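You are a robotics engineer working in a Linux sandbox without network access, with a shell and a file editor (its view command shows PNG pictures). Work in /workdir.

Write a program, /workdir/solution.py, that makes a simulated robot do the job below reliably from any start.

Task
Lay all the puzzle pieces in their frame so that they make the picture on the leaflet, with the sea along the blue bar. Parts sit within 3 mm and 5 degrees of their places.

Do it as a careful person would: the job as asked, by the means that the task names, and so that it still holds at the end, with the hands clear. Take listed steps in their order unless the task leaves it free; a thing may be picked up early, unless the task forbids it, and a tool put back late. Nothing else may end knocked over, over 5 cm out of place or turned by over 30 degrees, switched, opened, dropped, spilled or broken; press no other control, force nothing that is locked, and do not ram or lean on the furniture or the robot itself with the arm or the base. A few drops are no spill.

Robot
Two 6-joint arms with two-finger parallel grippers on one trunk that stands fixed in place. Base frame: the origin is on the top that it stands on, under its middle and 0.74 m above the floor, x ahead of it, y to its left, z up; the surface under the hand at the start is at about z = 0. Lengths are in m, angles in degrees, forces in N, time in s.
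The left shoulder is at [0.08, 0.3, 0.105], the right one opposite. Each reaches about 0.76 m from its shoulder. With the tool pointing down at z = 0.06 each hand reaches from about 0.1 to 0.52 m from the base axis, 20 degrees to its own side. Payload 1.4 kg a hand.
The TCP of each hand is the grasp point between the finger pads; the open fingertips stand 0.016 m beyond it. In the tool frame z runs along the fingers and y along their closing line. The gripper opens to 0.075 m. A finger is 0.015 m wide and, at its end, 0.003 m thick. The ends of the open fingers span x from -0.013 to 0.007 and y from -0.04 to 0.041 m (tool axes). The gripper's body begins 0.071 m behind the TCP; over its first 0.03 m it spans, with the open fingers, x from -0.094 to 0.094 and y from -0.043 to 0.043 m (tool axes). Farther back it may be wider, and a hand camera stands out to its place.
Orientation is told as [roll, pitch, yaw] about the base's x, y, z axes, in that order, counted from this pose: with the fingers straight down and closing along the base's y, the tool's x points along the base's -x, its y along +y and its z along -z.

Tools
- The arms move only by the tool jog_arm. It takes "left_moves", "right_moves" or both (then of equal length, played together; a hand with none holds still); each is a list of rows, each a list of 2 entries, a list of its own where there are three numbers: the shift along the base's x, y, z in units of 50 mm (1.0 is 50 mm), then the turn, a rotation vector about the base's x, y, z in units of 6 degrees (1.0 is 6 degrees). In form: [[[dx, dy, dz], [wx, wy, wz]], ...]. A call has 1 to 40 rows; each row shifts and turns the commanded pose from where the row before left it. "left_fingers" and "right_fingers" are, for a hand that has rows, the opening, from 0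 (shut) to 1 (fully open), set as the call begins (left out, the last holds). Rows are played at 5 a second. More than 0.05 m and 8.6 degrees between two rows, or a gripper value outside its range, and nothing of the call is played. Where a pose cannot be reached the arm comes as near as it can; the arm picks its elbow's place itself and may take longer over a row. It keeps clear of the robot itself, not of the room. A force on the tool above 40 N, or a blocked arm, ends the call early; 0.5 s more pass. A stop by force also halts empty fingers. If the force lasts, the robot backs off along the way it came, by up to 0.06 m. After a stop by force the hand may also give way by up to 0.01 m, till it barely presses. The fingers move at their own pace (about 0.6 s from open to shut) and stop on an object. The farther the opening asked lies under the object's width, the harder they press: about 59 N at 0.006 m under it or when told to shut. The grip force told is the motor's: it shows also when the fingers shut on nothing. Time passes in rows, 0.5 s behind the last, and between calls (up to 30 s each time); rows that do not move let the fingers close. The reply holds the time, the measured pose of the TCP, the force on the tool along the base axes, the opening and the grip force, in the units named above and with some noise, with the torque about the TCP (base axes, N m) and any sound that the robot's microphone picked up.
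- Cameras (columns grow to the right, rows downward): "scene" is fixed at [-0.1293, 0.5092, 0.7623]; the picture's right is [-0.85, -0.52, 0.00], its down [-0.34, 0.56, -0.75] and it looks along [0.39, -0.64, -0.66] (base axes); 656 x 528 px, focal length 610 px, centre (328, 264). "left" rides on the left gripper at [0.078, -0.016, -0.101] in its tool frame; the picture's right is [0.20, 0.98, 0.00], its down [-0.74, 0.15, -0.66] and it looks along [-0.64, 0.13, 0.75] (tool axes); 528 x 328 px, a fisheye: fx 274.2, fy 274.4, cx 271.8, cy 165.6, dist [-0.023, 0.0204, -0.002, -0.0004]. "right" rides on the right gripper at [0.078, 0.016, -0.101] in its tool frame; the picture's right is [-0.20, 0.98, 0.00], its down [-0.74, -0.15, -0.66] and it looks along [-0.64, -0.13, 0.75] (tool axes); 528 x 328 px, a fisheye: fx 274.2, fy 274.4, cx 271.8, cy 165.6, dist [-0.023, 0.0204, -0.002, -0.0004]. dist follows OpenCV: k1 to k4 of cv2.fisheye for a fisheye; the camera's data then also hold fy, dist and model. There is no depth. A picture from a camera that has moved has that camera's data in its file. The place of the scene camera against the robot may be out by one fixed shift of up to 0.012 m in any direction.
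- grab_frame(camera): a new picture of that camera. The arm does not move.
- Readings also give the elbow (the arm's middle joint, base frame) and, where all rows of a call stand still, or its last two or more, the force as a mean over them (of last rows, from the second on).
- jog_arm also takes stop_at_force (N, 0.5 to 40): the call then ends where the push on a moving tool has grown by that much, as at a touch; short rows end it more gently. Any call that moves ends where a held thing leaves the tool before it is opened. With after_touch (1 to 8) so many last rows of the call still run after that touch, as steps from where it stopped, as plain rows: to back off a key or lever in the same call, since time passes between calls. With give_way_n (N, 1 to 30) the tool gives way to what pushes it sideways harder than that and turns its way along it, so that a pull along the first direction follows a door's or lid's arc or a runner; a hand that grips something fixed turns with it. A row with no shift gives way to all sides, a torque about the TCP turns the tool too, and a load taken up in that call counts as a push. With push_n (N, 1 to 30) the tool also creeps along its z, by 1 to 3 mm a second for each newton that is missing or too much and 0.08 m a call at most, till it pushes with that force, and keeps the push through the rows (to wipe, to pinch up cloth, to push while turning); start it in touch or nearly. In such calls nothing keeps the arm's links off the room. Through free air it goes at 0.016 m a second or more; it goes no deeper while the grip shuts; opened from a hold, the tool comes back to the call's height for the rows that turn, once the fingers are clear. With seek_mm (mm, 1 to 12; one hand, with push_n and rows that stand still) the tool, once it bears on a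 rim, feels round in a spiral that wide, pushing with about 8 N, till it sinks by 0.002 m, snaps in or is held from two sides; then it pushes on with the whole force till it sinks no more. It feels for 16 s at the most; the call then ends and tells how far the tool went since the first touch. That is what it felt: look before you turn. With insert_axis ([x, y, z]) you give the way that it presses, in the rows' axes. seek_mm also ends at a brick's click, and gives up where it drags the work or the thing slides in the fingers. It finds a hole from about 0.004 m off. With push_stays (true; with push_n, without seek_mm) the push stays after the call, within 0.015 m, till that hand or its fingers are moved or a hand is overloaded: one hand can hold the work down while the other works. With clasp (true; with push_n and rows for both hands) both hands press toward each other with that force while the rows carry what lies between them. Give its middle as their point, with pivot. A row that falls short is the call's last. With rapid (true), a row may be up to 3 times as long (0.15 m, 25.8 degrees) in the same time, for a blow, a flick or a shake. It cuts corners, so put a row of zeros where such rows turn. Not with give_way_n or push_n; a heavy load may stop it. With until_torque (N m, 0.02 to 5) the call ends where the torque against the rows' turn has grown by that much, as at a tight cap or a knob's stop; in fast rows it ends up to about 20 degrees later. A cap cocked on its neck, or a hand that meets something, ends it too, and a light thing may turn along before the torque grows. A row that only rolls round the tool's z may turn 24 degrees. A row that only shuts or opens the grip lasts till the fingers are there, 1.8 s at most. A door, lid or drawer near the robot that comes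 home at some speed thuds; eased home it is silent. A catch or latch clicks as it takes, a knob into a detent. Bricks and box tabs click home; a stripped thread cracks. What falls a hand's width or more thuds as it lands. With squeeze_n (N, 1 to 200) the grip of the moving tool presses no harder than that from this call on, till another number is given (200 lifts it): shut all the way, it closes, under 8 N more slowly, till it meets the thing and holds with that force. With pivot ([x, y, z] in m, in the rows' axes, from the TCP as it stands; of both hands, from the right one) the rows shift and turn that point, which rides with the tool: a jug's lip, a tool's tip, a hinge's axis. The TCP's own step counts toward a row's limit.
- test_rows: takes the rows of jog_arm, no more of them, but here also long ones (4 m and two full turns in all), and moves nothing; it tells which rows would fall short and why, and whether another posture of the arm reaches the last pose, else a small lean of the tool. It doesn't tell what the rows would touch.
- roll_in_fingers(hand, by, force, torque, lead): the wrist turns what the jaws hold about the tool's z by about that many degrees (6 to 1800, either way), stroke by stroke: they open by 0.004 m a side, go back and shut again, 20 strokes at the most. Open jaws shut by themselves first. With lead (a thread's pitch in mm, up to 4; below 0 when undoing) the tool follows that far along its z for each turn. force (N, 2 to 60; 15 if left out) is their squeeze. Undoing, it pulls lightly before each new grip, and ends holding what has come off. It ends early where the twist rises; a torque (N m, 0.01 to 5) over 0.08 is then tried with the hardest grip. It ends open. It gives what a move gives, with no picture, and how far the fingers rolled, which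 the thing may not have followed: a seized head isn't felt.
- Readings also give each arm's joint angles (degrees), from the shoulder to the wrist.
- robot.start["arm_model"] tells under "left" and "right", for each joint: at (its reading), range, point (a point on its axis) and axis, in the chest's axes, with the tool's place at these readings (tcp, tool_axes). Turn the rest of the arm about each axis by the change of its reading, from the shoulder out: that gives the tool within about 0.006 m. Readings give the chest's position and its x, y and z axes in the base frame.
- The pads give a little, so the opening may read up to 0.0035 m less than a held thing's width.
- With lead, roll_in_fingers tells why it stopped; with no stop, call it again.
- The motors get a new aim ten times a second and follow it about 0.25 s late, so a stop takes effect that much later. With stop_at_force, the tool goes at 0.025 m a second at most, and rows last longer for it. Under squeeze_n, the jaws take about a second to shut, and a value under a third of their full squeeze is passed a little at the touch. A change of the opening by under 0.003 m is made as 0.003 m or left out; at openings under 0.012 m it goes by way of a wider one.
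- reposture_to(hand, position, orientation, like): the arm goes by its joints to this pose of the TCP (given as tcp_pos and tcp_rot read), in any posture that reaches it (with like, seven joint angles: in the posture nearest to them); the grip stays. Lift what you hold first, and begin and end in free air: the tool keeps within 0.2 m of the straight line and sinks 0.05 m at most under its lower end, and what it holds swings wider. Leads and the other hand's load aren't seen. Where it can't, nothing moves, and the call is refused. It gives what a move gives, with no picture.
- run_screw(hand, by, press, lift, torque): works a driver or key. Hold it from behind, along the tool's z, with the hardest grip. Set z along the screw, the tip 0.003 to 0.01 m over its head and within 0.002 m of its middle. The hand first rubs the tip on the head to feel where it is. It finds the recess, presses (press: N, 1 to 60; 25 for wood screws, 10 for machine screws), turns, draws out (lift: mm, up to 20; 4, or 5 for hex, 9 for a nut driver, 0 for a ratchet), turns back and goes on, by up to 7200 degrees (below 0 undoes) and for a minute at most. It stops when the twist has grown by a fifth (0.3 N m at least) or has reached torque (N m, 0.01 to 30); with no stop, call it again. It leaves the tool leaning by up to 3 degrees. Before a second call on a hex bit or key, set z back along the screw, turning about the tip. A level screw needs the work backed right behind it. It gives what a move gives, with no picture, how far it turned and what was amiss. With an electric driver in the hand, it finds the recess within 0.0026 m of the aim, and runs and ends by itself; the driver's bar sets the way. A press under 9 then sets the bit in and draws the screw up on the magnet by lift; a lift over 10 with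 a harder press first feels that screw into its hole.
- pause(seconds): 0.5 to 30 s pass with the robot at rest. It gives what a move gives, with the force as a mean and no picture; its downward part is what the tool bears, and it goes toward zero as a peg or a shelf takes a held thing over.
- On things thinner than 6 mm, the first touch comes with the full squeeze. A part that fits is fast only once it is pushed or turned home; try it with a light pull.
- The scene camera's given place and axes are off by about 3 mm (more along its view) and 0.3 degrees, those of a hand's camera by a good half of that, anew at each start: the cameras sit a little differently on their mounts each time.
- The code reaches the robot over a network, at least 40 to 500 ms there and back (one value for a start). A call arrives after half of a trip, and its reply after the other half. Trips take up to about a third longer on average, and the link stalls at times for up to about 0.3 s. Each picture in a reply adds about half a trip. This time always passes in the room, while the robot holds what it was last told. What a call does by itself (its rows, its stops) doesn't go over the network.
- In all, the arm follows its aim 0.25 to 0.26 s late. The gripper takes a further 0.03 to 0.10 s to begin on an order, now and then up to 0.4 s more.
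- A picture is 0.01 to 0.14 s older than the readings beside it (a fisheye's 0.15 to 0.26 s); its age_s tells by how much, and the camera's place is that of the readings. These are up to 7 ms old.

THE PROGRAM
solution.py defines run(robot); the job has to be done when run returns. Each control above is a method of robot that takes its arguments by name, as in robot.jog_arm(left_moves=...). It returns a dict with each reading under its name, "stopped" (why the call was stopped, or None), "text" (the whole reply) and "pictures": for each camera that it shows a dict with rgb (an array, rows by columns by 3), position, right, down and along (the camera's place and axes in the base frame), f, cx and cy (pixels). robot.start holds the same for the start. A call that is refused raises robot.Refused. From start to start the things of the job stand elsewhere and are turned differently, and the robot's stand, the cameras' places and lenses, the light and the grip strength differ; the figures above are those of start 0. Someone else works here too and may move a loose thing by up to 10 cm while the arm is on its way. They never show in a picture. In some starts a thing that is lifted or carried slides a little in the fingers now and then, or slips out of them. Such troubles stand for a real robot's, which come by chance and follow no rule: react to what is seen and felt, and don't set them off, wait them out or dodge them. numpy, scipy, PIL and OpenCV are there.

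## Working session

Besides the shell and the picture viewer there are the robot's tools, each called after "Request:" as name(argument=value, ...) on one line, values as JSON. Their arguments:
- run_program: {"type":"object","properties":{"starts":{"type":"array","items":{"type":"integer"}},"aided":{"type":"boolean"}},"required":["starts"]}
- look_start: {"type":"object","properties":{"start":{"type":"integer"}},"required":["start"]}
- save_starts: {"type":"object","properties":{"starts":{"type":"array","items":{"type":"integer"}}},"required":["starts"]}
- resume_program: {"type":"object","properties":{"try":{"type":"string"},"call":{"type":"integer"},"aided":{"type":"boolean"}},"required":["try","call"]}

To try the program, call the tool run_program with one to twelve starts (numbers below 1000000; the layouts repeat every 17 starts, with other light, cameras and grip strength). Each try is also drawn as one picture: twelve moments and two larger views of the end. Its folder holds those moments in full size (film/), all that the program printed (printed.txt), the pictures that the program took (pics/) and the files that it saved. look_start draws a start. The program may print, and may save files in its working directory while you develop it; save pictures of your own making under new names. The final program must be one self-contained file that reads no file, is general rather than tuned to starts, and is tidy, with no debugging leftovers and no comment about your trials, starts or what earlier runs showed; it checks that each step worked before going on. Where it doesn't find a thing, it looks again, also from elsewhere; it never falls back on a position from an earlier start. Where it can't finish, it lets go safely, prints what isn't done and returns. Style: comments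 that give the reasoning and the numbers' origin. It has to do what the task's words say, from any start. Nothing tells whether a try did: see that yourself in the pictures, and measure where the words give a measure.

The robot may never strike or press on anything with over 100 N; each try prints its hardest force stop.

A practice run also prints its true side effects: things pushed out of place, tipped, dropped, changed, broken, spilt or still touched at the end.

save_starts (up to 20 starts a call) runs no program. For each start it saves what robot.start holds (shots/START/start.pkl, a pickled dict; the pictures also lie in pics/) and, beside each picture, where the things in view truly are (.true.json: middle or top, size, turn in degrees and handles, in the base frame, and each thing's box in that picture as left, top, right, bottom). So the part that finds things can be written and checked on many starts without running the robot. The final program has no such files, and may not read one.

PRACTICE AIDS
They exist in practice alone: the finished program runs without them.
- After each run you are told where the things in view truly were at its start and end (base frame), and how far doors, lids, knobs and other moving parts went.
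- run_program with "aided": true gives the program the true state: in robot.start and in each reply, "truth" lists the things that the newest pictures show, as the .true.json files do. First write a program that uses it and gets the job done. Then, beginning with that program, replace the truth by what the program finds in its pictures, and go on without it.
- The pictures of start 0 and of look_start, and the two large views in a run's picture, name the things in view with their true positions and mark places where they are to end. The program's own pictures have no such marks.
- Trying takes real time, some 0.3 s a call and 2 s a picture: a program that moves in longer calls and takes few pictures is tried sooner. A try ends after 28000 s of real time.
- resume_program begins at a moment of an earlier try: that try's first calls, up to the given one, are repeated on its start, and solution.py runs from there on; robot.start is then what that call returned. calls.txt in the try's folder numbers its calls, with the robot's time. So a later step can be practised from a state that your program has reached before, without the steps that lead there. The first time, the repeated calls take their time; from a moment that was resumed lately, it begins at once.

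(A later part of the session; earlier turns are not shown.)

```bash
cd /workdir && md5sum solution.py /tmp/final_v2.py && wc solution.py && ls runs | tail -14 && cat runs/020_start2018/printed.txt | head -40 && grep -n -i "force" runs/020_start2018/calls.txt | head -10 | cut -c1-250
```

```text
7d7a0b9e68a88704453fb6a460782a39  solution.py
7d7a0b9e68a88704453fb6a460782a39  /tmp/final_v2.py
 1607 10119 79210 solution.py
019_start2010
019_start2011
020_start2012
020_start2013
020_start2014
020_start2015
020_start2016
020_start2017
020_start2018
020_start2019
020_start2020
020_start2021
020_start2022
020_start2023
piece 2 laid, 0.6 mm from its place
piece 4 laid, 1.1 mm from its place
piece 7 laid, 0.8 mm from its place
piece 8 laid, 1.0 mm from its place
piece 10 laid, 1.1 mm from its place
piece 11 laid, 1.1 mm from its place
piece 6 laid, 1.2 mm from its place
piece 0: the left arm stopped in row 1 (left hand): the force on the tool passed its limit at 40 N (the readings are from after the stop); the commanded pose is now the measured one
piece 0 laid, 0.6 mm from its place
piece 1 laid, 0.5 mm from its place
piece 3 laid, 0.7 mm from its place
piece 5 laid, 0.8 mm from its place
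piece 9 laid, 1.6 mm from its place
piece 12 laid, 0.7 mm from its place
the puzzle is laid
```

```bash
cd /workdir && ls runs/020_start2018 && head -30 runs/020_start2018/calls.txt | cut -c1-220 && wc -l runs/020_start2018/calls.txt && ls runs/020_start2018/pics | wc -l
```

```text
calls.txt
film
film.png
pics
printed.txt
solution.py
1 7.5 s reposture_to
2 11.2 s jog_arm
3 11.5 s test_rows
4 12.5 s reposture_to
5 15.8 s jog_arm
6 16.1 s grab_frame
7 17.0 s test_rows
8 18.0 s reposture_to
9 22.2 s jog_arm
10 22.6 s grab_frame
11 23.5 s test_rows
12 29.9 s jog_arm
13 30.2 s grab_frame
14 32.4 s jog_arm
15 32.8 s test_rows
16 33.8 s reposture_to
17 40.2 s jog_arm
18 40.5 s grab_frame
19 45.8 s jog_arm
20 46.1 s grab_frame
21 50.6 s jog_arm
22 50.9 s grab_frame
23 53.2 s jog_arm
24 53.5 s grab_frame
25 55.7 s jog_arm
26 56.0 s grab_frame
27 58.3 s jog_arm
28 59.9 s jog_arm
29 60.2 s grab_frame
30 60.9 s test_rows
546 runs/020_start2018/calls.txt
364
```

```bash
cd /workdir && cat src/d_job.py
```

```text
# ------------------------------------------------------------------- the job

# The knob is pinched between the middles of the pads' ends, 12 mm up, which keeps
# the fingertips 5 mm off the print. Leaning the hand about its closing line does
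# not change the hold on a round knob, and gets it closer in or farther out.
PINCH, PINCH_HEIGHT = np.array((1.5, 0, 9)), 12
LEANS, TURNS = np.array((0, 14, 26, -20)), np.arange(0, 360, 10)
GRIPS = np.array([[pose(PINCH, (0, -lean, 0)) @ pose((0, 0, PINCH_HEIGHT), DOWN)
                   @ flat(0, 0, 0, turn) for turn in TURNS] for lean in LEANS])
OPEN = 38           # 12 mm to spare on each side of a knob, and clear of the next one
HOVER = THICKNESS + 5       # height of a piece's top over the frame's while it is lined up
APPROACH = pose((0, 0, 40))     # from here the fingers come down along the knob
RADII = [norm(rim, axis=1).max() for rim in OUTLINES]
GROUND = table_grid(4)
# From these spots (mirrored for the right arm) a hand's camera sees all that it reaches.
STATIONS = ((270, 90), (140, 0), (110, 150), (400, -10), (430, 140), (270, 280),
            (440, 340), (430, 540), (300, 560), (180, 620), (80, 480), (230, 440))

Plan = namedtuple("Plan", "arm grip key")


def ease(arm, place):
    """The arm's slack in each of the GRIPS on a piece that lies there; leaning costs a little."""
    slack = np.array([[arm.slack(place @ inv(grip)) for grip in row] for row in GRIPS])
    return np.minimum(slack, 18) * (1 - abs(LEANS[:, None] - 2) / 35)


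def hidden_side(grip):
    """The side of a held piece that the fingers hide from the camera, in the piece's axes."""
    return -unit(grip[0, :2])


def rim_height(k, place):
    return moved(place, with_z(OUTLINES[k]))[:, 2].max()


def rim_shift(k, a, b):
    """The farthest that the rim of piece k moves sideways between two poses."""
    rim = with_z(OUTLINES[k]) * (k != SUN)
    return norm((moved(a, rim) - moved(b, rim))[:, :2], axis=1).max()


class Hole:
    """The hole that the frame and the laid pieces, as they lie, leave for piece k."""

    def __init__(self, k, laid):
        points, ways = sampled(OUTLINES[k])
        rim = moved(home(k), with_z(points))
        self.home, self.outward = home(k), ways[:, ::-1] * (1, -1)
        self.edge = with_z(points * (k != SUN), -THICKNESS)     # turning the sun changes no gap
        self.widths = np.full(len(points), GAP)
        for j in neighbours(k):
            in_j = moved(inv(home(j)), rim)
            # A neighbour still to come can give way a little.
            give = self.outward_part(moved(laid[j], in_j) - rim) if j in laid else 0.3
            facing = depth_in(OUTLINES[j], in_j) > -1.5 * GAP
            self.widths = np.where(facing, GAP + give, self.widths)

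        def placed(x):
            return self.home @ flat(x[0], x[1], 0, x[2])

        centre = minimize(lambda x: np.logaddexp.reduce(-5 * self.gaps(placed(x))), (0, 0, 0)).x
        self.room = self.gaps(placed(centre)).min()
        # Errors would add up from piece to piece, so a quarter of the room goes to undoing them.
        self.best = placed(centre - unit(centre) * np.clip(self.room / 4, 0, norm(centre)))

    def outward_part(self, shifts):
        return (shifts[:, :2] * self.outward).sum(1)

    def gaps(self, place):
        """The gaps all round the piece's lower edge, if it is there."""
        shifts = moved(place, self.edge) - moved(self.home, self.edge)
        return self.widths - self.outward_part(shifts)


class Job:
    def __init__(self, robot):
        self.robot, self.table, self.finder = robot, Table(), Finder()
        self.arms = [Arm(robot, name, self.table.offsets[name]) for name in ("left", "right")]
        self.troubles = (Trouble, robot.Refused, ValueError)
        self.hints = {}             # rough places of things that no hand has looked at
        self.laid = {}              # pieces in the frame, with their poses in its axes
        self.ground = np.zeros(GROUND.shape[:2], bool)      # where it is seen to be flat
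        self.origin = None          # where the held piece came from
        self.hitches = 0            # how often something went wrong since it was picked up
        self.misfit = None          # the piece that has just failed to go in
        self.bad_sides = {k: [] for k in PIECES}    # the hidden sides when that happened
        self.again = set()          # laid pieces that are to be laid anew
        self.wrong = set()          # laid pieces that failed the last check
        self.ruled_out = set()      # the keys of plans that have failed
        self.frame_score = 1        # how well the frame fitted last time
        self.failures, self.searches, self.layings = Counter(), Counter(), Counter()

    # -- looking

    def glance(self, picture):
        """Take hints from the scene camera, which sees widely but only to within 30 mm."""
        view, best = View(picture, camera_of(picture)), {}
        for place in self.finder.frames(view)[:1]:
            self.hints[FRAME] = place
        for guesses in self.finder.pieces(view):
            fits = [view.fit(place, {k: np.eye(4)}, (3, 3, 1, 0.3, 0.3, 6), (3, 2))
                    for _, k, place in guesses]
            # A plain disc is easily mistaken, so the sun has to match better.
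            score, k, place = max(((score + fit.score - 0.3 * (k == SUN), k, levelled(fit.pose))
                                   for (score, k, _), fit in zip(guesses, fits)),
                                  key=lambda guess: guess[0])
            if score > best.get(k, 1.1):
                best[k], self.hints[k] = score, place

    def where(self, thing):
        return self.table[thing] if thing in self.table else self.hints.get(thing)

    def lose(self, thing):
        self.table.forget(thing)
        self.hints.pop(thing, None)

    def view(self, arm):
        """A picture from the arm's hand. What it holds is measured anew and masked."""
        view, k = arm.view(), arm.held
        if k is not None:
            fit = self.fit_piece(view, k, arm.tool() @ arm.grip, thorough=True)
            debug("  grip", k, difference(inv(arm.tool()) @ fit.pose, arm.grip), (inv(arm.tool()) @ fit.pose)[:3, 3], round(fit.score, 2), round(arm.width, 1)) #D
            if fit.score < 0.55:
                raise Trouble(f"piece {k} is not seen in the hand")
            arm.grip = inv(arm.tool()) @ fit.pose
            self.cover_piece(view, view.hidden, k, fit.pose)
        return view

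    @staticmethod
    def cover_piece(view, mask, k, place):
        body = np.r_[with_z(OUTLINES[k]), with_z(OUTLINES[k], -THICKNESS), KNOB]
        view.cover(mask, moved(place, body), 3)

    @staticmethod
    def fit_piece(view, k, guess, thorough=False):
        """Fit one piece; with thorough, from a ring of other starts too until one fits well."""
        nudges = [np.zeros(6)]
        if thorough:
            steps = np.diag((5, 5, 5, 9, 9, 9))[:3 if k == SUN else 6]
            nudges += [size * step for size in (1, -1, 2, -2) for step in steps]
        # A disc shows nothing of its turn and little of its tilt.
        spread = (5, 5, 4, 1.5, 1.5, 0.01) if k == SUN else (5, 5, 6, 4, 4, 6)
        best = None
        for nudge in nudges:
            for reaches in ((4, 2, 2), (9, 6, 3, 2)):
                fit = view.fit(guess @ pose(nudge[:3], nudge[3:]), {k: np.eye(4)}, spread, reaches)
                if best is None or fit.score > best.score:
                    best = fit
                if best.score > 0.88:
                    return best
        return best

    def pieces_in(self, view, centre):
        """Every piece that can be told for sure in a hand's picture."""
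        fits = {}
        for guesses in self.finder.pieces(view, centre, 230):
            k, fit = max(((k, self.fit_piece(view, k, place)) for score, k, place in guesses
                          if score > guesses[0][0] - 0.2),
                         key=lambda g: g[1].score - 0.1 * (g[0] == SUN))
            # A wrong piece of like shape matches under three quarters of its edges.
            sure = fit.seen[k] > 0.5 and fit.score > (0.88 if k == SUN else 0.76)
            if sure and (k not in fits or fit.score > fits[k].score):
                fits[k] = fit
            elif fit.score > 0.65 and fit.seen[k] > .5: debug("  unsure", k, round(fit.score, 2), round(fit.seen[k], 2), fit.pose[:3, 3]) #D
        return fits

    def look(self, arm, view=None):
        """Note the loose pieces and the flat ground under the arm's camera."""
        view = view or self.view(arm)
        fits = {k: fit for k, fit in self.pieces_in(view, arm.tool()[:2, 3]).items()
                if k not in self.laid and k != arm.held}
        self.table.update(arm, view, fits)
        debug("  look", " ".join(f"{k}:{f.score:.2f}" for k, f in fits.items()), "off", arm.offsets) #D
        # Ground is flat where it is plain and grey, or where a piece lies flat on it.
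        image = cv2.GaussianBlur(view.image, (0, 0), 1.2)
        plain = np.uint8((norm(hue(image), axis=2) < 0.55)
                         & (norm(np.gradient(image[..., 0]), axis=0) < 0.07 * image[..., 0]))
        for k, fit in fits.items():
            if tilt_of(self.table[k]) < 1:
                self.cover_piece(view, plain, k, fit.pose)
        at = view.pixels(np.dstack([GROUND, np.full(self.ground.shape, 4)]))
        fresh = ((read(view.hidden, at, cv2.INTER_NEAREST) == 0)
                 & (norm(GROUND - view.camera[:2, 3], axis=2) < 1.4 * view.camera[2, 3]))
        self.ground[fresh] = read(cv2.medianBlur(plain, 5), at, cv2.INTER_NEAREST)[fresh]
        return fits

    def spot(self, arm, k):
        """Look for piece k about where it is expected, be it aslant or among laid pieces."""
        view, expected = self.view(arm), self.where(k)
        found = self.look(arm, view)
        if k in found:
            return True
        others = ([fit.pose for fit in found.values()]
                  + [self.table[FRAME] @ place for place in self.laid.values()])

        def merit(fit):
            """Where another piece is known to be, it is that one's like shape that matches."""
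            return fit.score * all(norm((fit.pose - other)[:3, 3]) > 10 for other in others)

        guesses = [expected, *self.finder.aslant(view, k, expected[:2, 3])]
        fit = max((self.fit_piece(view, k, guess) for guess in guesses), key=merit)
        fit = self.fit_piece(view, k, fit.pose, thorough=True)
        debug("  spot", k, difference(fit.pose, expected), np.array([fit.score, fit.seen[k], tilt_of(fit.pose), fit.pose[2, 3]])) #D
        # Between its neighbours a dark piece shows little more than half of its edges.
        enough = 0.55 if rim_shift(k, fit.pose, expected) < 6 and k != SUN else 0.74
        if fit.seen[k] < 0.5 or merit(fit) < enough:
            return False
        self.table.update(arm, view, {k: fit})
        return True

    def frame_guesses(self, arm, view):
        if FRAME in self.table:
            yield self.table[FRAME]
        if self.laid:
            for k, fit in self.pieces_in(view, arm.tool()[:2, 3]).items():
                if k in self.laid and k != SUN:
                    yield levelled(fit.pose) @ inv(self.laid[k])
        yield from self.finder.frames(view, arm.tool()[:2, 3], 300)

    def frame_fits(self, arm, view, places):
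        """Rough fits of the frame: first right at each guess, then widely all round each.

        Until both have seen the frame, the two arms may differ by 30 mm about its place.
        A fit finds the right edge of a bar only from within the bar's width, 14 mm.
        """
        guesses, steps = [], (0, 14, -14, 28, -28)
        for guess in self.frame_guesses(arm, view):
            yield view.fit(guess, places, (6, 6, 6, 2, 2, 3), (10, 6, 3))
            if all(apart(guess, other) > 7 for other in guesses):
                guesses.append(guess)
        for (x, y), guess in product(sorted(product(steps, steps), key=norm), guesses):
            yield view.fit(guess @ flat(x, y, 0, 0), places, (15, 15, 8, 2, 2, 5), (24, 14, 8, 4))

    def see_frame(self, arm, view):
        """Fit the frame with the pieces in it; gives its pose as that picture has it."""
        places, best = {FRAME: np.eye(4), **self.laid}, None
        # The rims of the trays look like the frame's: a fit that has caught one of
        # them matches up to 80 % of the edges, the right one about 90 %.
        for rough in self.frame_fits(arm, view, places):
            fit = view.fit(rough.pose, places, (3, 3, 3, 1, 1, 1), (3, 2), loose=True)
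            if fit.seen[FRAME] > 0.12 and (best is None or fit.score > best.score):
                best = fit
            if best and best.score > min(0.84, self.frame_score - 0.02):
                break
        if best: debug("  frame", best.pose[:3, 3], np.array([yaw_of(best.pose), tilt_of(best.pose), best.seen[FRAME], best.found[FRAME], best.score]), np.sqrt(np.diag(best.covariance))[:3]) #D
        # From beyond a corner two inner walls do not show, and only two thirds can match.
        expected = best and FRAME in self.table and apart(best.pose, self.table[FRAME]) < 6
        enough = 0.55 if expected else 0.7
        if best is None or best.score < enough or np.trace(best.covariance[:3, :3]) > 1.5 ** 2:
            self.hints[FRAME] = self.where(FRAME)
            self.table.forget(FRAME)
            raise Trouble("the frame is not seen clearly")
        self.laid.update({k: best.places[k] for k in self.laid
                          if best.seen[k] > 0.45 and best.found[k] > 0.7})
        self.table.update(arm, view, {FRAME: best})
        self.frame_score = best.score
        return best.pose

    def use(self, arm):
        for other in self.arms:
            if other is not arm:
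                other.park()

    def overlook(self, arm, x, y, wide=False):
        """Bring the camera high over a spot.

        A piece shows best right under the TCP; the middle of all that the camera
        sees lies 60 mm farther on, behind the shut fingertips.
        """
        self.use(arm)
        tools = [arm.upright(x, y, 120, twist) @ pose((back, 0, 0))
                 for back in sorted((0, 25, 60), reverse=wide) for twist in range(-100, 101, 25)]
        for tool in sorted(tools, key=lambda tool: -min(arm.slack(tool), 4))[:4]:
            if arm.can_visit(tool):
                arm.travel(tool, opening=0 if arm.held is None else None)
                return True
        return False

    def nearest_arm(self, place):
        return self.holder() or min(self.arms, key=lambda arm: arm.reach(place))

    def holder(self):
        return next((arm for arm in self.arms if arm.held is not None), None)

    def tour(self):
        """Look over the table by hand, giving the arm and its picture at each station."""
        for arm in [self.holder()] if self.holder() else self.arms:
            for x, y in STATIONS:
                if self.overlook(arm, x, y * arm.side, wide=True):
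< truncated lines 291-425 >
...        arm.travel(above, opening=OPEN)
            if not (self.spot(arm, k) or (self.overlook(arm, *above[:2, 3]) and self.spot(arm, k))):
                self.lose(k)
                raise Trouble("it is not where it was")
            plan = self.plan(k, True) or self.plan(k, False)
            if plan is None:
                return      # there may be a way once other pieces have gone
        self.ruled_out.add(plan.key)
        self.pick(plan.arm, k, plan.grip)

    def pick(self, arm, k, grip):
        debug("PICK", k, arm.name, self.table[k][:3, 3], "q", arm.solve(self.table[k] @ inv(grip)), "lean", round(180 - tilt_of(grip))) #D
        place = self.table[k]
        arm.go(*arm.way(arm.tool(arm.aim), place @ APPROACH @ inv(grip)),
               place @ inv(grip), opening=OPEN, exact=True)
        for attempt in range(5):
            view, tool = arm.view(), arm.tool()
            fit = self.fit_piece(view, k, self.table[k], thorough=True)
            if fit.score < 0.55:
                raise Trouble("it is not under the hand")
            held = inv(tool) @ fit.pose
            miss = moved(held, np.array((0, 0, PINCH_HEIGHT))) - PINCH
            self.table.update(arm, view, {k: fit})
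            debug("  knob miss", miss, round(fit.score, 2)) #D
            # The pads' ends are 12 mm wide; along the closing line the fingers centre the knob.
            near = (abs(miss) < np.multiply((2.7, 4, 2.2), 1 + 0.1 * attempt)).all()
            # They straddle the sun's small disc, and if low they would squeeze it away.
            if near and (k != SUN or miss[2] > -1.3):
                break
            arm.go(arm.tool() @ (pose(miss) if k == SUN else held @ inv(grip)), exact=True)
        else:
            raise Trouble("the fingers do not get to its knob")
        arm.set_opening(0)
        if not self.knob_in(arm):
            raise Trouble("the fingers did not shut on its knob")
        arm.held, arm.grip = k, pose((0, -miss[1], 0)) @ held
        self.origin, self.hitches = self.table[k], 0
        self.lose(k)

    @staticmethod
    def knob_in(arm):
        return -4.5 < arm.width - 2 * KNOB_RADIUS < 3       # the pads give by up to 3.5

    def deliver(self, arm):
        """Take the held piece to its hole or, failing that, to a stop on the way."""
        k = arm.held
        for direct in (False,) if k == self.misfit or arm not in self.layers(k) else (True, False):
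            for place in self.destinations(arm, arm.grip, self.stops(k, direct))[:12]:
                if arm.can_visit(place @ inv(arm.grip)):
                    debug("LAY" if direct else "SETDOWN", k, arm.name, place[:3, 3], "q", arm.solve(place @ inv(arm.grip))) #D
                    return self.lay(arm, place) if direct else self.set_down(arm, place)
        self.put_back(arm)
        raise Trouble("there is no place to take it to")

    def set_down(self, arm, place):
        arm.travel(raised(place @ inv(arm.grip)))
        if any(apart(fit.pose, place) < 60 for fit in self.look(arm).values()):
            raise Trouble("the spot for it is taken")
        arm.go(place @ inv(arm.grip))
        self.let_go(arm)
        self.look(arm)

    def put_back(self, arm):
        arm.travel(raised(self.origin @ APPROACH @ inv(arm.grip)))
        arm.go(self.origin @ inv(arm.grip))
        self.let_go(arm)

    def let_go(self, arm):
        if arm.held is not None:
            # One that has fallen may have come to lie on top of others, 30 mm up.
            place = levelled(arm.tool() @ arm.grip)
            self.hints[arm.held] = at_height(place, min(place[2, 3], 30))
        arm.set_opening(OPEN)
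        arm.held = None
        arm.go(raised(arm.tool()))

    def lay(self, arm, place):
        """Line the held piece up just over its hole, lower it in and let go.

        A dither lands within about half a millimetre, by chance, so it is repeated
        until the picture shows a hit. The last bit is left to the shoulder alone.
        """
        k, dips, snags, dodge, grip = arm.held, 0, 0, np.zeros(3), arm.grip
        arm.travel(raised(place @ inv(arm.grip)))
        # The shoulder's arc slants, the more the nearer the hole is. The piece is let
        # go at the depth where it has drifted by half a gap inside the hole.
        slant = arm.slopes(arm.solve(place @ inv(arm.grip)), arm.grip)[:3, 1]
        depth = np.clip(GAP / 2 * abs(slant[2]) / norm(slant[:2]), 1.7, 3)
        for attempt in range(24):
            view = self.view(arm)
            frame = self.see_frame(arm, view)
            frame = arm.tool() @ arm.mount @ inv(view.camera) @ frame @ pose(dodge)
            piece, hole = arm.tool() @ arm.grip, Hole(k, self.laid)
            # It is aimed for most of the way down; in a tight hole, for the very top.
            level = THICKNESS - depth * np.clip(hole.room - 0.35, 0, 0.8)
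            aim = frame @ hole.best @ pose((0, 0, level))
            if k == SUN:
                aim = aim @ flat(0, 0, 0, yaw_of(inv(aim) @ piece))
            if apart(aim, place) > 25 or arm.slack(aim @ inv(arm.grip)) < -2:
                debug("  REPLAN", difference(aim, place), arm.slack(aim @ inv(arm.grip))) #D
                return      # the frame has been moved or the piece has slid: plan again
            in_frame = inv(frame) @ piece
            height, top = in_frame[2, 3], rim_height(k, in_frame)
            if max(height + 1, top + 0.6) < THICKNESS and apart(aim, piece) < 4:
                debug(f"  IN after {attempt} height {height:.1f} top {top:.1f}", difference(inv(frame) @ piece, home(k))) #D
                self.let_go(arm)
                self.layings[k] += 1
                # The small sun's distance shows poorly, so its hole is the better guess.
                guess = hole.best if k == SUN else flat(*in_frame[:2, 3], 0, yaw_of(in_frame))
                return self.check_laid(arm, k, guess)
            if snags == 3 or (attempt > 3 and hole.room < 0):
                break
            change, per_mm = arm.correction(aim)
            tilt = tilt_of(inv(aim) @ arm.tool(arm.joints + change) @ arm.grip)
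            entering, arriving = (arm.tool(arm.joints + per_mm * (z - height)) @ arm.grip
                                  for z in (THICKNESS, level))
            spare, miss = hole.gaps(inv(frame) @ entering).min(), rim_shift(k, aim, arriving)
            # The demands ease with time, and once the piece is on its way down.
            grace = 0.015 * attempt + 0.4 * bool(dips)
            on_course = spare > 0.3 * hole.room - grace and miss < 0.6 + grace and tilt < 2.5
            debug(f"  try {attempt} height {height:.1f} top {top:.1f} miss {miss:.2f} spare {spare:.2f} room {hole.room:.2f} tilt {tilt:.1f}", difference(inv(frame) @ piece, home(k))) #D
            low, high = height < THICKNESS + 1.5, height > HOVER + 5
            if on_course and dips < 2 and not high:
                dips, grip = dips + 1, grip if dips else arm.grip
                arm.dip(per_mm[1] * (THICKNESS - depth - max(height, top - 0.6)))
                continue
            if dips:
                # It has snagged, and tipped up in the fingers on that side: keep away from there.
                downhill = (in_frame - inv(frame) @ arm.tool() @ grip)[:2, 2]
                dodge[:2] += 0.8 * unit(downhill, soft=np.radians(1))
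                dips, snags = 0, snags + 1
                debug("  BLOCKED", dodge) #D
            if low or high or tilt > 1.5:
                hover = arm.tool(arm.solve(aim @ inv(arm.grip)) + per_mm * (HOVER - level))
                if low:
                    arm.dip(per_mm[1] * (HOVER + 1 - height))
                arm.go(hover, exact=True)
            else:
                # A joint that is nearly right (in mm at the rim) is better left alone.
                effect = abs(change) * (0, 0, 0, 4.4, 3.2, 1)
                arm.trim(change * (effect >= min(np.clip(hole.room / 3, 0.1, 0.25), effect.max())))
        self.misfit = k
        self.bad_sides[k].append(hidden_side(arm.grip))
        raise Trouble("it does not go into its hole")

    def make_room(self):
        """Check the misfit's neighbours; if its hole is tight, lay the one most to blame again."""
        k, self.misfit = self.misfit, None
        around = [j for j in neighbours(k) if j in self.laid]
        if around and self.check(around) and Hole(k, self.laid).room < 0.5:
            self.again.add(max(around, key=lambda j: Hole(k, {**self.laid, j: home(j)}).room))

    def measure_laid(self, view, frame, k, guess):
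        """The pose of piece k in the frame (None: out of sight), and whether it lies right."""
        group = view.fit(frame, {FRAME: np.eye(4), **self.laid, k: guess}, (1, 1, 1, 0.3, 0.3, 0.3),
                         (4, 3, 2), loose=True)
        if group.seen[k] < 0.5:
            return None, False
        place, free = group.places[k], self.fit_piece(view, k, frame @ guess)
        debug("  laid?", k, difference(group.places[k], home(k))[[0, 1, 5]], np.array([free.seen[k], free.score, group.found[k], (inv(frame) @ free.pose)[2, 3], rim_height(k, inv(frame) @ free.pose)])) #D
        # A piece that rests on a neighbour has its rim 6 mm up on that side.
        flush = group.found[k] > 0.55 and rim_height(k, inv(frame) @ free.pose) < 3.5
        # The task allows 3 mm and 5 degrees; a sixth of that is kept for measuring.
        near = apart(place, home(k)) < 2.5 and (k == SUN or abs(yaw_of(place)) < 4.2)
        return place, flush and near

    def check_laid(self, arm, k, guess):
        view = self.view(arm)
        place, right = self.measure_laid(view, self.see_frame(arm, view), k, guess)
        if not right:
            self.look(arm, view)
            raise Trouble("it does not lie right")
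        self.laid[k] = place
        self.wrong.discard(k)
        self.lose(k)
        print(f"piece {k} laid, {apart(place, home(k)):.1f} mm from its place")

    def check(self, pieces):
        """Look laid pieces over. What is seen, but never seen right, is to be laid again."""
        arm, seen, right = self.nearest_arm(self.table[FRAME]), set(), set()
        for aim in sorted(pieces, key=lambda k: norm(home(k)[:2, 3])):      # the middle shows most
            if aim not in right and self.overlook(arm, *(self.table[FRAME] @ home(aim))[:2, 3]):
                view = self.view(arm)
                frame = self.see_frame(arm, view)
                for k in set(pieces) - right:
                    place, is_right = self.measure_laid(view, frame, k, self.laid[k])
                    if place is not None:
                        (right if is_right else seen).add(k)
        self.wrong = (self.wrong | seen) - right
        self.again = {k for k in seen - right if self.layings[k] < 4}
        debug("  CHECK: not right", self.again, "unseen", set(pieces) - right - seen) #D
        return not self.again

    # -- the whole

    def in_the_way(self, k):
        """Whether loose piece k lies in or on the frame, or on top of other things."""
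        place = self.where(k)
        in_frame = inv(self.table[FRAME]) @ place
        over_frame = depth_in(box(*FRAME_OUTER), in_frame[None, :3, 3])[0] > -10
        return over_frame or place[2, 3] > 18 or tilt_of(place) > 8

    def next_move(self):
        """The piece to do next (None: all are given up) and its plan, if there is one.

        After what is in the way, pieces that go straight to the frame come first, as
        that clears ground for the others. The sun comes last, when its hole is ringed.
        """
        todo = [k for k in PIECES if k not in self.laid and self.failures[k] < 9]
        urgent = [k for k in todo if self.where(k) is not None and self.in_the_way(k)]
        todo = sorted([k for k in todo if k != SUN] or todo, key=lambda k: self.failures[k] // 3)
        known = [k for k in todo if self.where(k) is not None]
        for k, direct in ([(k, direct) for k in urgent for direct in (True, False)]
                          + [(k, direct) for direct in (True, False) for k in known]):
            plan = self.plan(k, direct)
            if plan:
                return k, plan
        return next((k for k in todo if k not in known), todo[0] if todo else None), None

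    def work(self):
        for arm in self.arms:
            arm.calibrate_mount(self.robot.start["pictures"][arm.name])
        self.glance(self.robot.start["pictures"]["scene"])
        for _ in range(200):        # about 40 steps do it when nothing goes wrong
            thing = FRAME
            try:
                if FRAME not in self.table:
                    self.find_frame()
                elif self.holder():
                    thing = self.holder().held
                    self.deliver(self.holder())
                elif self.misfit is not None:
                    self.make_room()
                elif self.again:
                    thing = self.again.pop()
                    self.hints[thing] = self.table[FRAME] @ self.laid.pop(thing)
                elif len(self.laid) < len(PIECES):
                    thing, plan = self.next_move()
                    if plan:
                        self.fetch(thing, plan)
                    elif thing is None:
                        return
                    elif self.where(thing) is None:
                        self.search(thing)
                    else:
                        self.seek_way(thing)
                elif self.check(PIECES):
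                    return
            except self.troubles as trouble:
                if not isinstance(trouble, Trouble): debug("EXC", traceback.format_exc()) #D
                print(f"{'frame' if thing == FRAME else f'piece {thing}'}: {trouble}")
                self.failures[thing] += 1
                if self.failures[thing] > 15:
                    return
                self.recover()

    def recover(self):
        """Open and raise each hand that is at work but has no knob in it.

        A piece that keeps giving trouble is put back, which frees both the view
        and the choice of arm and grip.
        """
        self.hitches += 1
        for arm in self.arms:
            with suppress(*self.troubles):
                if arm.held is None or not self.knob_in(arm):
                    if not arm.parked:
                        self.let_go(arm)
                elif self.hitches > 3:
                    self.put_back(arm)

    def finish(self):
        """Put down what is still held and take the hands away, trying each step twice."""
        for arm in self.arms * 2:
            with suppress(*self.troubles):
                if arm.held is not None:
                    self.put_back(arm)
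                arm.park()
            self.recover()


def run(robot):
    job = Job(robot)
    job.work()
    job.finish()
    missing = [k for k in PIECES if k not in job.laid or k in job.wrong]
    print(f"not done: pieces {missing} are not in place" if missing else "the puzzle is laid")
```

```bash
cd /workdir && cat src/c_arm.py
```

```text
# ------------------------------------------------------------------ the arms
# Link lengths and joint ranges are those of the robot's arm model. The six joints
# are counted here as swing, shoulder, elbow, wrist pitch, wrist roll and twist,
# all zero with the upper arm upright, the forearm level and the fingers down.

DOWN = np.diag((-1.0, 1, -1))
UPPER_ARM, FOREARM, WRIST_DROP, WRIST_TO_TCP = 264, (245, 0, 60), 74, (44, 0, 166.3)
# The ranges, less 4 degrees for the dither; the elbow stops short of the upper arm.
JOINT_LOW = np.array((-140, -84, -84, -174, -84, -114))
JOINT_HIGH = np.array((140, 114, 66, -6, 84, 114))
# How far a command has to lead each joint before its friction lets go (measured).
STICTION = np.array((0.55, 1.2, 1.2, 1.4, 1.15, 1.2))
SHOULDER = np.array((0, 1, 0, 0, 0, 0))
# The axes of the trunk and of the arms' feet, and how near to them the robot lets
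# the camera, the TCP, the gripper's back and the wrist come (found with test_rows).
POSTS = np.array([(0, 0), (60, 300), (60, -300)])
HAND_POINTS = np.array([(78, 0, -101), (0, 0, 0), (-60, 0, -80), (-44, 0, -166)])
HAND_ROOM = np.array([(70, 84, 84), (70, 95, 95), (90, 120, 120), (104, 120, 120)])
# A finger's outline as the hand's camera sees it, in tool axes from the pad.
FINGER = np.array([(-47.5, 2.2, -31), (-3.4, -1.2, 11.8), (8.7, -1, 12.8), (7.6, 2.5, 15.7),
                   (9.6, 6.4, -13.8), (1.1, 29.8, -49.1), (2.6, 27.1, -62.3)])
# At this height of the TCP a held piece passes 16 mm over the tallest knobs.
TRAVEL_Z = 75
WIDEST = 75         # the gripper's full opening


def raised(tool):
    return at_height(tool, max(tool[2, 3], TRAVEL_Z))


class Trouble(Exception):
    """A step did not work out; the job looks again and plans anew."""


class Arm:
    """One arm. Joint angles are in terms of its readings; offsets make them true."""

    def __init__(self, robot, name, offsets):
        self.robot, self.name, self.offsets = robot, name, offsets
        self.side = 1 if name == "left" else -1
        self.foot = np.array((60, 300 * self.side, 105))
        self.take_readings(robot.start)
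        self.aim = self.joints              # where the joints were last meant to go
        self.command = self.joints          # what they were told, to get there
        self.bias = np.zeros(6)             # command less outcome after a dither
        self.mount = inv(self.forward(self.joints)) @ camera_of(robot.start["pictures"][name])
        self.held = self.grip = None        # the piece in the hand and its pose in tool axes
        self.parked = False

    def take_readings(self, reply):
        tool = pose(np.multiply(reply[self.name + "_tcp_pos"], 1000),
                    euler("xyz", reply[self.name + "_tcp_rot"]) @ DOWN)
        # The pose is given more finely than the joint angles, so these are taken from it.
        self.joints = self.solve(tool) + self.offsets
        self.posture = reply[self.name + "_joint angles"]
        self.width = 1000 * reply[self.name + "_gripper_width"]

    def forward(self, q):
        swing, shoulder, forearm, pitch = np.radians((q[0], *np.cumsum(q[1:4])))
        links = np.array([(0, UPPER_ARM), FOREARM[::2], (0, -WRIST_DROP)]) @ (1, 1j)
        wrist = 20 + links @ np.exp(-1j * np.array((shoulder, forearm, pitch)))
        axes = euler("z", q[0]) @ euler("YXZ", (np.degrees(pitch), q[4], q[5])) @ DOWN
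        place = (wrist.real * np.cos(swing), wrist.real * np.sin(swing), wrist.imag)
        return pose(self.foot + place + axes @ WRIST_TO_TCP, axes)

    def tool(self, joints=None):
        return self.forward((self.joints if joints is None else joints) + self.offsets)

    def reach(self, place):
        return apart(place, pose(self.foot))

    def stiction(self, q):
        """The shoulder's friction grows with its load: it doubles from 230 to 560 mm of reach."""
        return STICTION * (1 + SHOULDER * (self.reach(self.forward(q)) - 230) / 330)

    def slopes(self, joints, in_tool):
        """How a pose that rides with the tool moves per degree of each joint (one column each)."""
        return np.transpose([difference(self.tool(joints + 0.01 * step) @ in_tool,
                                        self.tool(joints) @ in_tool) for step in np.eye(6)]) / 0.01

    def solve(self, tool):
        """The joint readings that put the tool there (NaN where the arm is too short)."""
        x, y, z = tool[:3, 3] - tool[:3, :3] @ WRIST_TO_TCP - self.foot
        swing = np.degrees(np.arctan2(y, x))
        wrist = flat(0, 0, 0, -swing)[:3, :3] @ tool[:3, :3] @ DOWN
        pitch, roll, twist = np.degrees(np.arctan2((wrist[0, 2], -wrist[1, 2], wrist[1, 0]),
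                                                   (wrist[2, 2], norm(wrist[1, :2]), wrist[1, 1])))
        out = np.hypot(x, y) - 20 + WRIST_DROP * np.sin(np.radians(pitch))
        up = z + WRIST_DROP * np.cos(np.radians(pitch))
        span, forearm = np.hypot(out, up), norm(FOREARM)
        if not 50 < span < UPPER_ARM + forearm - 2:
            return np.full(6, np.nan)
        shoulder = np.arctan2(out, up) - np.arccos(
            (UPPER_ARM ** 2 + span ** 2 - forearm ** 2) / (2 * UPPER_ARM * span))
        slope = np.arctan2(out - UPPER_ARM * np.sin(shoulder), up - UPPER_ARM * np.cos(shoulder))
        shoulder, slope = np.degrees((shoulder, slope - np.arctan2(*FOREARM[::2])))
        return (swing, shoulder, slope - shoulder, pitch - slope, roll, twist) - self.offsets

    def slack(self, tool):
        """The least room, in degrees or mm, that a pose leaves to any limit (below 0: none)."""
        q, lifted = self.solve(tool), self.solve(raised(tool))
        if np.isnan(q[0] + lifted[0]):
            return -np.inf
        room = norm(moved(tool, HAND_POINTS)[:, None, :2] - POSTS, axis=2) - HAND_ROOM
        # An arm that reaches past the trunk has to pass it with its forearm too.
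        ahead, aside, _ = -self.foot @ flat(0, 0, 0, q[0])[:3, :3]
        beyond = ahead - np.clip(ahead, 0, self.reach(tool) - 60)
        room = np.append(room, np.hypot(aside, beyond) - 118)
        # The elbow is straight at -76; beyond -52 it answers too little to be steered.
        return min(*(q - JOINT_LOW), *(JOINT_HIGH - q), q[2] + 52, lifted[2] + 60, room.min())

    def rows(self, commands):
        poses = [self.forward(q) for q in (self.command, *commands)]
        return [(difference(b, a).reshape(2, 3) / [[50], [6]]).tolist()
                for a, b in zip(poses, poses[1:])]

    def anchor(self):
        """State the commanded pose outright. Rows are relative, and their sum creeps."""
        tool = self.forward(self.command)
        angles = Rotation.from_matrix(tool[:3, :3] @ DOWN).as_euler("xyz", degrees=True)
        with suppress(self.robot.Refused):      # then the next one will do
            self.take_readings(self.robot.reposture_to(
                hand=self.name, position=(tool[:3, 3] / 1000).tolist(),
                orientation=angles.tolist(), like=self.posture))
            return #D
        debug("ANCHOR REFUSED") #D

    def play(self, commands, opening=None):
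        """Send joint commands as rows within the rows' limits. Tells whether all were played."""
        steps = [self.command]
        for q in commands:
            step = difference(self.forward(q), self.forward(steps[-1]))
            shift, turn = norm(step[:3]), norm(step[3:])
            steps += list(np.linspace(steps[-1], q, 2 + int(max(shift / 47, turn / 8.2)))[1:])
        fingers = {} if opening is None else {self.name + "_fingers": opening / WIDEST}
        self.parked = False
        for i in range(1, len(steps), 40):
            chunk = steps[i:i + 40]
            reply = self.robot.jog_arm(**{self.name + "_moves": self.rows(chunk)}, **fingers)
            self.take_readings(reply)
            self.command = chunk[-1]
            if reply["stopped"] or "out of reach" in reply["text"]:
                debug("STOP", reply["stopped"], [l for l in reply["text"].split("\n") if "reach" in l or "sound" in l], self.tool()[:3, 3], reply[self.name + "_ft_force"]) #D
                self.command = self.aim = self.joints
                self.anchor()
                # Ending a little short does no harm: the next picture tells where the hand is.
                if reply["stopped"] or norm((self.tool() - self.tool(steps[-1]))[:3, 3]) > 20:
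                    raise Trouble(f"the {self.name} arm {reply['stopped'] or 'fell short'}")
                return False
        return True

    def line(self, start, end):
        """Joint angles that take the TCP straight from one posture to the other.

        The wrist's angles are blended rather than the tool's, so the twist never
        tries the short way round through its stop. Near the arm's foot the line bends
        round it.
        """
        a, b = self.tool(start)[:3, 3], self.tool(end)[:3, 3]
        change = end - start
        yaw = change[0] + change[5]
        count = 2 + int(max(norm(b - a) / 35, abs(yaw) / 7, abs(change).max() / 9))
        path = []
        for t in np.arange(1, count) / count:
            q, place = start + t * change, a + t * (b - a)
            radius = min(250, (1 - t) * self.reach(pose(a)) + t * self.reach(pose(b)))
            place[:2] += (place - self.foot)[:2] * max(radius / self.reach(pose(place)) - 1, 0)
            for _ in range(5):
                point = self.solve(pose(place, self.tool(q)[:3, :3]))
                if np.isnan(point[0]):
                    point = start + t * change
                    break
                q[0] = point[0]
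            path.append(point)
        return path + [end]

    def route(self, last, tools):
        """Commands through the given poses, each joint led by its stiction while it moves."""
        commands, lead = [], np.zeros(6)
        for tool in tools:
            end = self.solve(tool)
            if np.isnan(end[0]):
                raise Trouble(f"the {self.name} arm does not reach")
            if abs(end - last).max() < 0.01:
                continue
            for q in self.line(last, end) + [end]:
                lead, last = np.clip(lead + 2 * (q - last), -1, 1), q
                command = q + lead * self.stiction(q) + self.bias
                commands.append(np.clip(command, JOINT_LOW - 3, JOINT_HIGH + 3))
        return commands

    def dither(self, centre, which=1):
        """A dying shake that leaves the joints in the middle of their friction bands.

        Shoulder and elbow swing against each other, so the hand keeps its height.
        """
        sizes = self.stiction(centre) + np.outer(np.linspace(0.4, -0.4, 8), STICTION)
        swings = sizes * which * np.outer((-1) ** np.arange(8), (1, 1, -1, 1, 1, 1))
        return [*(centre + np.repeat(swings, 2, axis=0)), centre]

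    def go(self, *tools, opening=None, exact=False):
        commands = self.route(self.aim, tools) or [self.command]
        aim = self.solve(tools[-1])
        if self.play(commands + (self.dither(aim + self.bias) if exact else []), opening):
            self.aim = aim
            self.bias += 0.25 * exact * np.clip(aim - self.joints, -1, 1)
        debug("  go", self.name[0], tools[-1][:3, 3], "err", difference(self.tool(), tools[-1]), "dq", self.joints - aim, "X" * exact) #D

    def way(self, start, end):
        """Poses that lead up from start, around the robot's own posts and over to end."""
        steps = [raised(start)]
        if apart(start, end) > 60 or abs(self.solve(start) - self.solve(end))[5] > 25:
            # From x = 250 on the hand can twist freely in front of the posts.
            steps += [self.upright(250, *tool[1:3, 3], self.solve(tool)[5])
                      for tool in (steps[0], end) if tool[0, 3] < 235]
        return [step for step in steps if self.slack(step) > -np.inf] + [end]

    def travel(self, tool, opening=None):
        self.anchor()
        self.go(*self.way(self.tool(self.aim), tool), opening=opening)

    def can_visit(self, *tools):
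        """Ask the robot whether it can travel to each pose in turn and dither there."""
        if min(map(self.slack, tools)) < 0:
            return False
        commands, last, share = [], self.aim, 40 // len(tools) - 4
        for tool in tools:
            route = self.route(last, self.way(self.tool(last), raised(tool)))
            commands += route[::-1 - len(route) // share][::-1]
            commands += self.route(self.solve(raised(tool)), [tool])[-1:]
            last = self.solve(tool)
            commands += self.dither(last)[1:3] + [last]
        try:
            reply = self.robot.test_rows(**{self.name + "_moves": self.rows(commands)})
        except self.robot.Refused:
            debug("  test refused", traceback.format_exc()[-150:]) #D
            return False
        if "fall short" in reply["text"]: debug("  test", [self.solve(t) for t in tools], len(commands), reply["text"][:170]) #D
        return "fall short" not in reply["text"]

    def upright(self, x, y, z, twist):
        """The pose at that place with the fingers down and the wrist so twisted."""
        dx, dy = (x, y) - self.foot[:2]
        aside = np.clip(WRIST_TO_TCP[0] * np.sin(np.radians(twist)) / np.hypot(dx, dy), -1, 1)
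        yaw = np.degrees(np.arctan2(dy, dx) + np.arcsin(aside)) + twist
        return flat(x, y, z, yaw) @ pose(turn=DOWN)

    def correction(self, aim):
        """The joint turns that bring the held piece to aim, and those that lift it by 1 mm.

        Shoulder, wrist pitch, roll and twist together give x, y, z and yaw.
        """
        slopes, miss = self.slopes(self.joints, self.grip), difference(aim, self.tool() @ self.grip)
        joints, parts, change = [1, 3, 4, 5], [0, 1, 2, 5], np.zeros(6)
        change[joints] = np.linalg.solve(slopes[np.ix_(parts, joints)], miss[parts])
        return change, SHOULDER / slopes[2, 1]

    def trim(self, change):
        """Turn some joints by a little. Friction keeps the others just where they are."""
        which = change != 0
        aim = self.joints + change
        if self.play(self.dither(aim + self.bias, which)):
            self.aim = aim
            self.bias += 0.25 * which * np.clip(aim - self.joints, -1, 1)
        debug("  trim", change, "dq", self.joints - aim) #D

    def dip(self, angle):
        """Lower (or raise) the hand by the shoulder alone, on an arc that is known exactly."""
        aim, way = self.joints + angle * SHOULDER, np.sign(angle)
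        # If it already stands against more than the usual lead, it takes nearly that much.
        lead = max(self.stiction(aim)[1], way * (self.command - self.bias - self.joints)[1] - 0.2)
        self.play(list(np.linspace(self.joints, aim, 6) + self.bias + way * lead * SHOULDER))
        debug("  dip", round(angle, 2), "dq", self.joints - aim, "lead", round(lead, 2)) #D
        self.aim = self.joints

    def set_opening(self, opening):
        self.play([self.command] * 5, opening)

    def park(self):
        """Fold away to the arm's own side, high over the table."""
        if not self.parked:
            self.travel(self.upright(200, 520 * self.side, 120, 0))
            self.parked = True

    def fingers(self):
        one = FINGER + (0, self.width / 2, 0)
        return one, one * (1, -1, 1)

    def view(self):
        picture = self.robot.grab_frame(camera=self.name)["pictures"][self.name]
        view = View(picture, self.tool() @ self.mount)
        view.hidden[255:] = 1       # the gripper's body
        for finger in self.fingers():
            for corners in (finger[:5], finger[[0, 4, 5, 6]]):
                view.cover(view.hidden, moved(self.tool(), corners), 5)
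        return view

    def calibrate_mount(self, picture):
        """The camera sits up to 3 mm off on its mount; the dark fingers show by how much."""
        one, other = self.fingers()
        points, ways = np.hstack([sampled(line, 2, closed=False) for line in (one[::-1], other)])
        model = Edges(points, ways, np.full(points.shape, -60), np.zeros(len(points), bool))
        view = View(picture, self.mount)
        fit = view.fit(np.eye(4), {"hand": np.eye(4)}, (1.6,) * 3 + (0.17,) * 3, (12, 8, 4, 2),
                       models={"hand": model})
        debug("mount", self.name, difference(fit.pose, np.eye(4)), fit.found) #D
        if fit.found["hand"] > 0.3:
            self.mount = inv(fit.pose) @ self.mount


class Table:
    """Where the things lie, and the errors of the joint readings, in one Kalman filter.

    Things lie flat and mostly stay put, so whatever else the pictures seem to say
    comes from the readings. The state holds six offsets for each arm, six angles of
    play that are new in each picture, and x, y, z and yaw of each thing.
    """

    PLAY = np.array((0.25, 0.15, 0.15, 0.3, 0.3, 0.3))

    def __init__(self):
        self.state = np.zeros(18 + 4 * (FRAME + 1))
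        self.covariance = np.eye(len(self.state)) * 2.0 ** 2
        self.offsets = {"left": self.state[:6], "right": self.state[6:12]}
        self.leans = {}     # for each thing whose place is known: its tilt, in its own axes

    def __contains__(self, thing):
        return thing in self.leans

    def __getitem__(self, thing):
        return flat(*self.state[self.slot(thing)]) @ self.leans[thing]

    @staticmethod
    def slot(thing):
        return slice(18 + 4 * thing, 22 + 4 * thing)

    def restart(self, slot, values, spread):
        self.state[slot] = values
        self.covariance[slot] = self.covariance[:, slot] = 0
        self.covariance[slot, slot] = np.diag(np.square(spread))

    def put(self, thing, place):
        self.restart(self.slot(thing), (*place[:3, 3], yaw_of(place)), (100, 100, 30, 30))
        if thing == FRAME:
            height = self.slot(thing).start + 2
            self.restart(slice(height, height + 1), FRAME_TOP, [0.2])
        self.leans[thing] = np.eye(4)

    def forget(self, thing):
        self.leans.pop(thing, None)

    def update(self, arm, view, fits):
        """Take in the things fitted in one picture of that arm's camera."""
        play = slice(12, 18)
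        self.restart(play, 0, self.PLAY)
        for thing in sorted(fits, key=lambda k: np.trace(fits[k].covariance[:5, :5])):
            fit = fits[thing]
            in_tool = arm.mount @ inv(view.camera) @ fit.pose
            joints = arm.joints + self.state[play]
            place = arm.tool(joints) @ in_tool
            slopes = np.zeros((6, len(self.state)))
            slopes[:, play] = arm.slopes(joints, in_tool)
            slopes[:, slice(0, 6) if arm.name == "left" else slice(6, 12)] = slopes[:, play]
            slopes[[0, 1, 2, 5], self.slot(thing)] = -np.eye(4)
            noise = 4 * fit.covariance + np.diag(
                np.square((0.7, 0.7, 0.7, 0.25, 0.25, 1e3 if thing == SUN else 0.3)))

            def surprise(rows):
                miss = difference(place, levelled(self[thing]))[rows]
                spread = (slopes @ self.covariance @ slopes.T + noise)[np.ix_(rows, rows)]
                return np.sqrt(miss @ inv(spread) @ miss)

            if thing not in self or surprise([0, 1, 2, 5]) > 5:
                if thing in self: debug("  MOVED", thing, difference(place, self[thing])) #D
                self.put(thing, place)
            self.leans[thing] = np.eye(4)
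            if surprise([3, 4]) > 4:
                debug("  TILTED", thing, difference(place, self[thing])) #D
                self.leans[thing] = inv(levelled(place)) @ place
                noise[[3, 4], [3, 4]] = 1e6
            gain = self.covariance @ slopes.T @ inv(slopes @ self.covariance @ slopes.T + noise)
            self.state -= gain @ difference(place, self[thing])
            self.covariance -= gain @ slopes @ self.covariance
            self.covariance = (self.covariance + self.covariance.T) / 2
```

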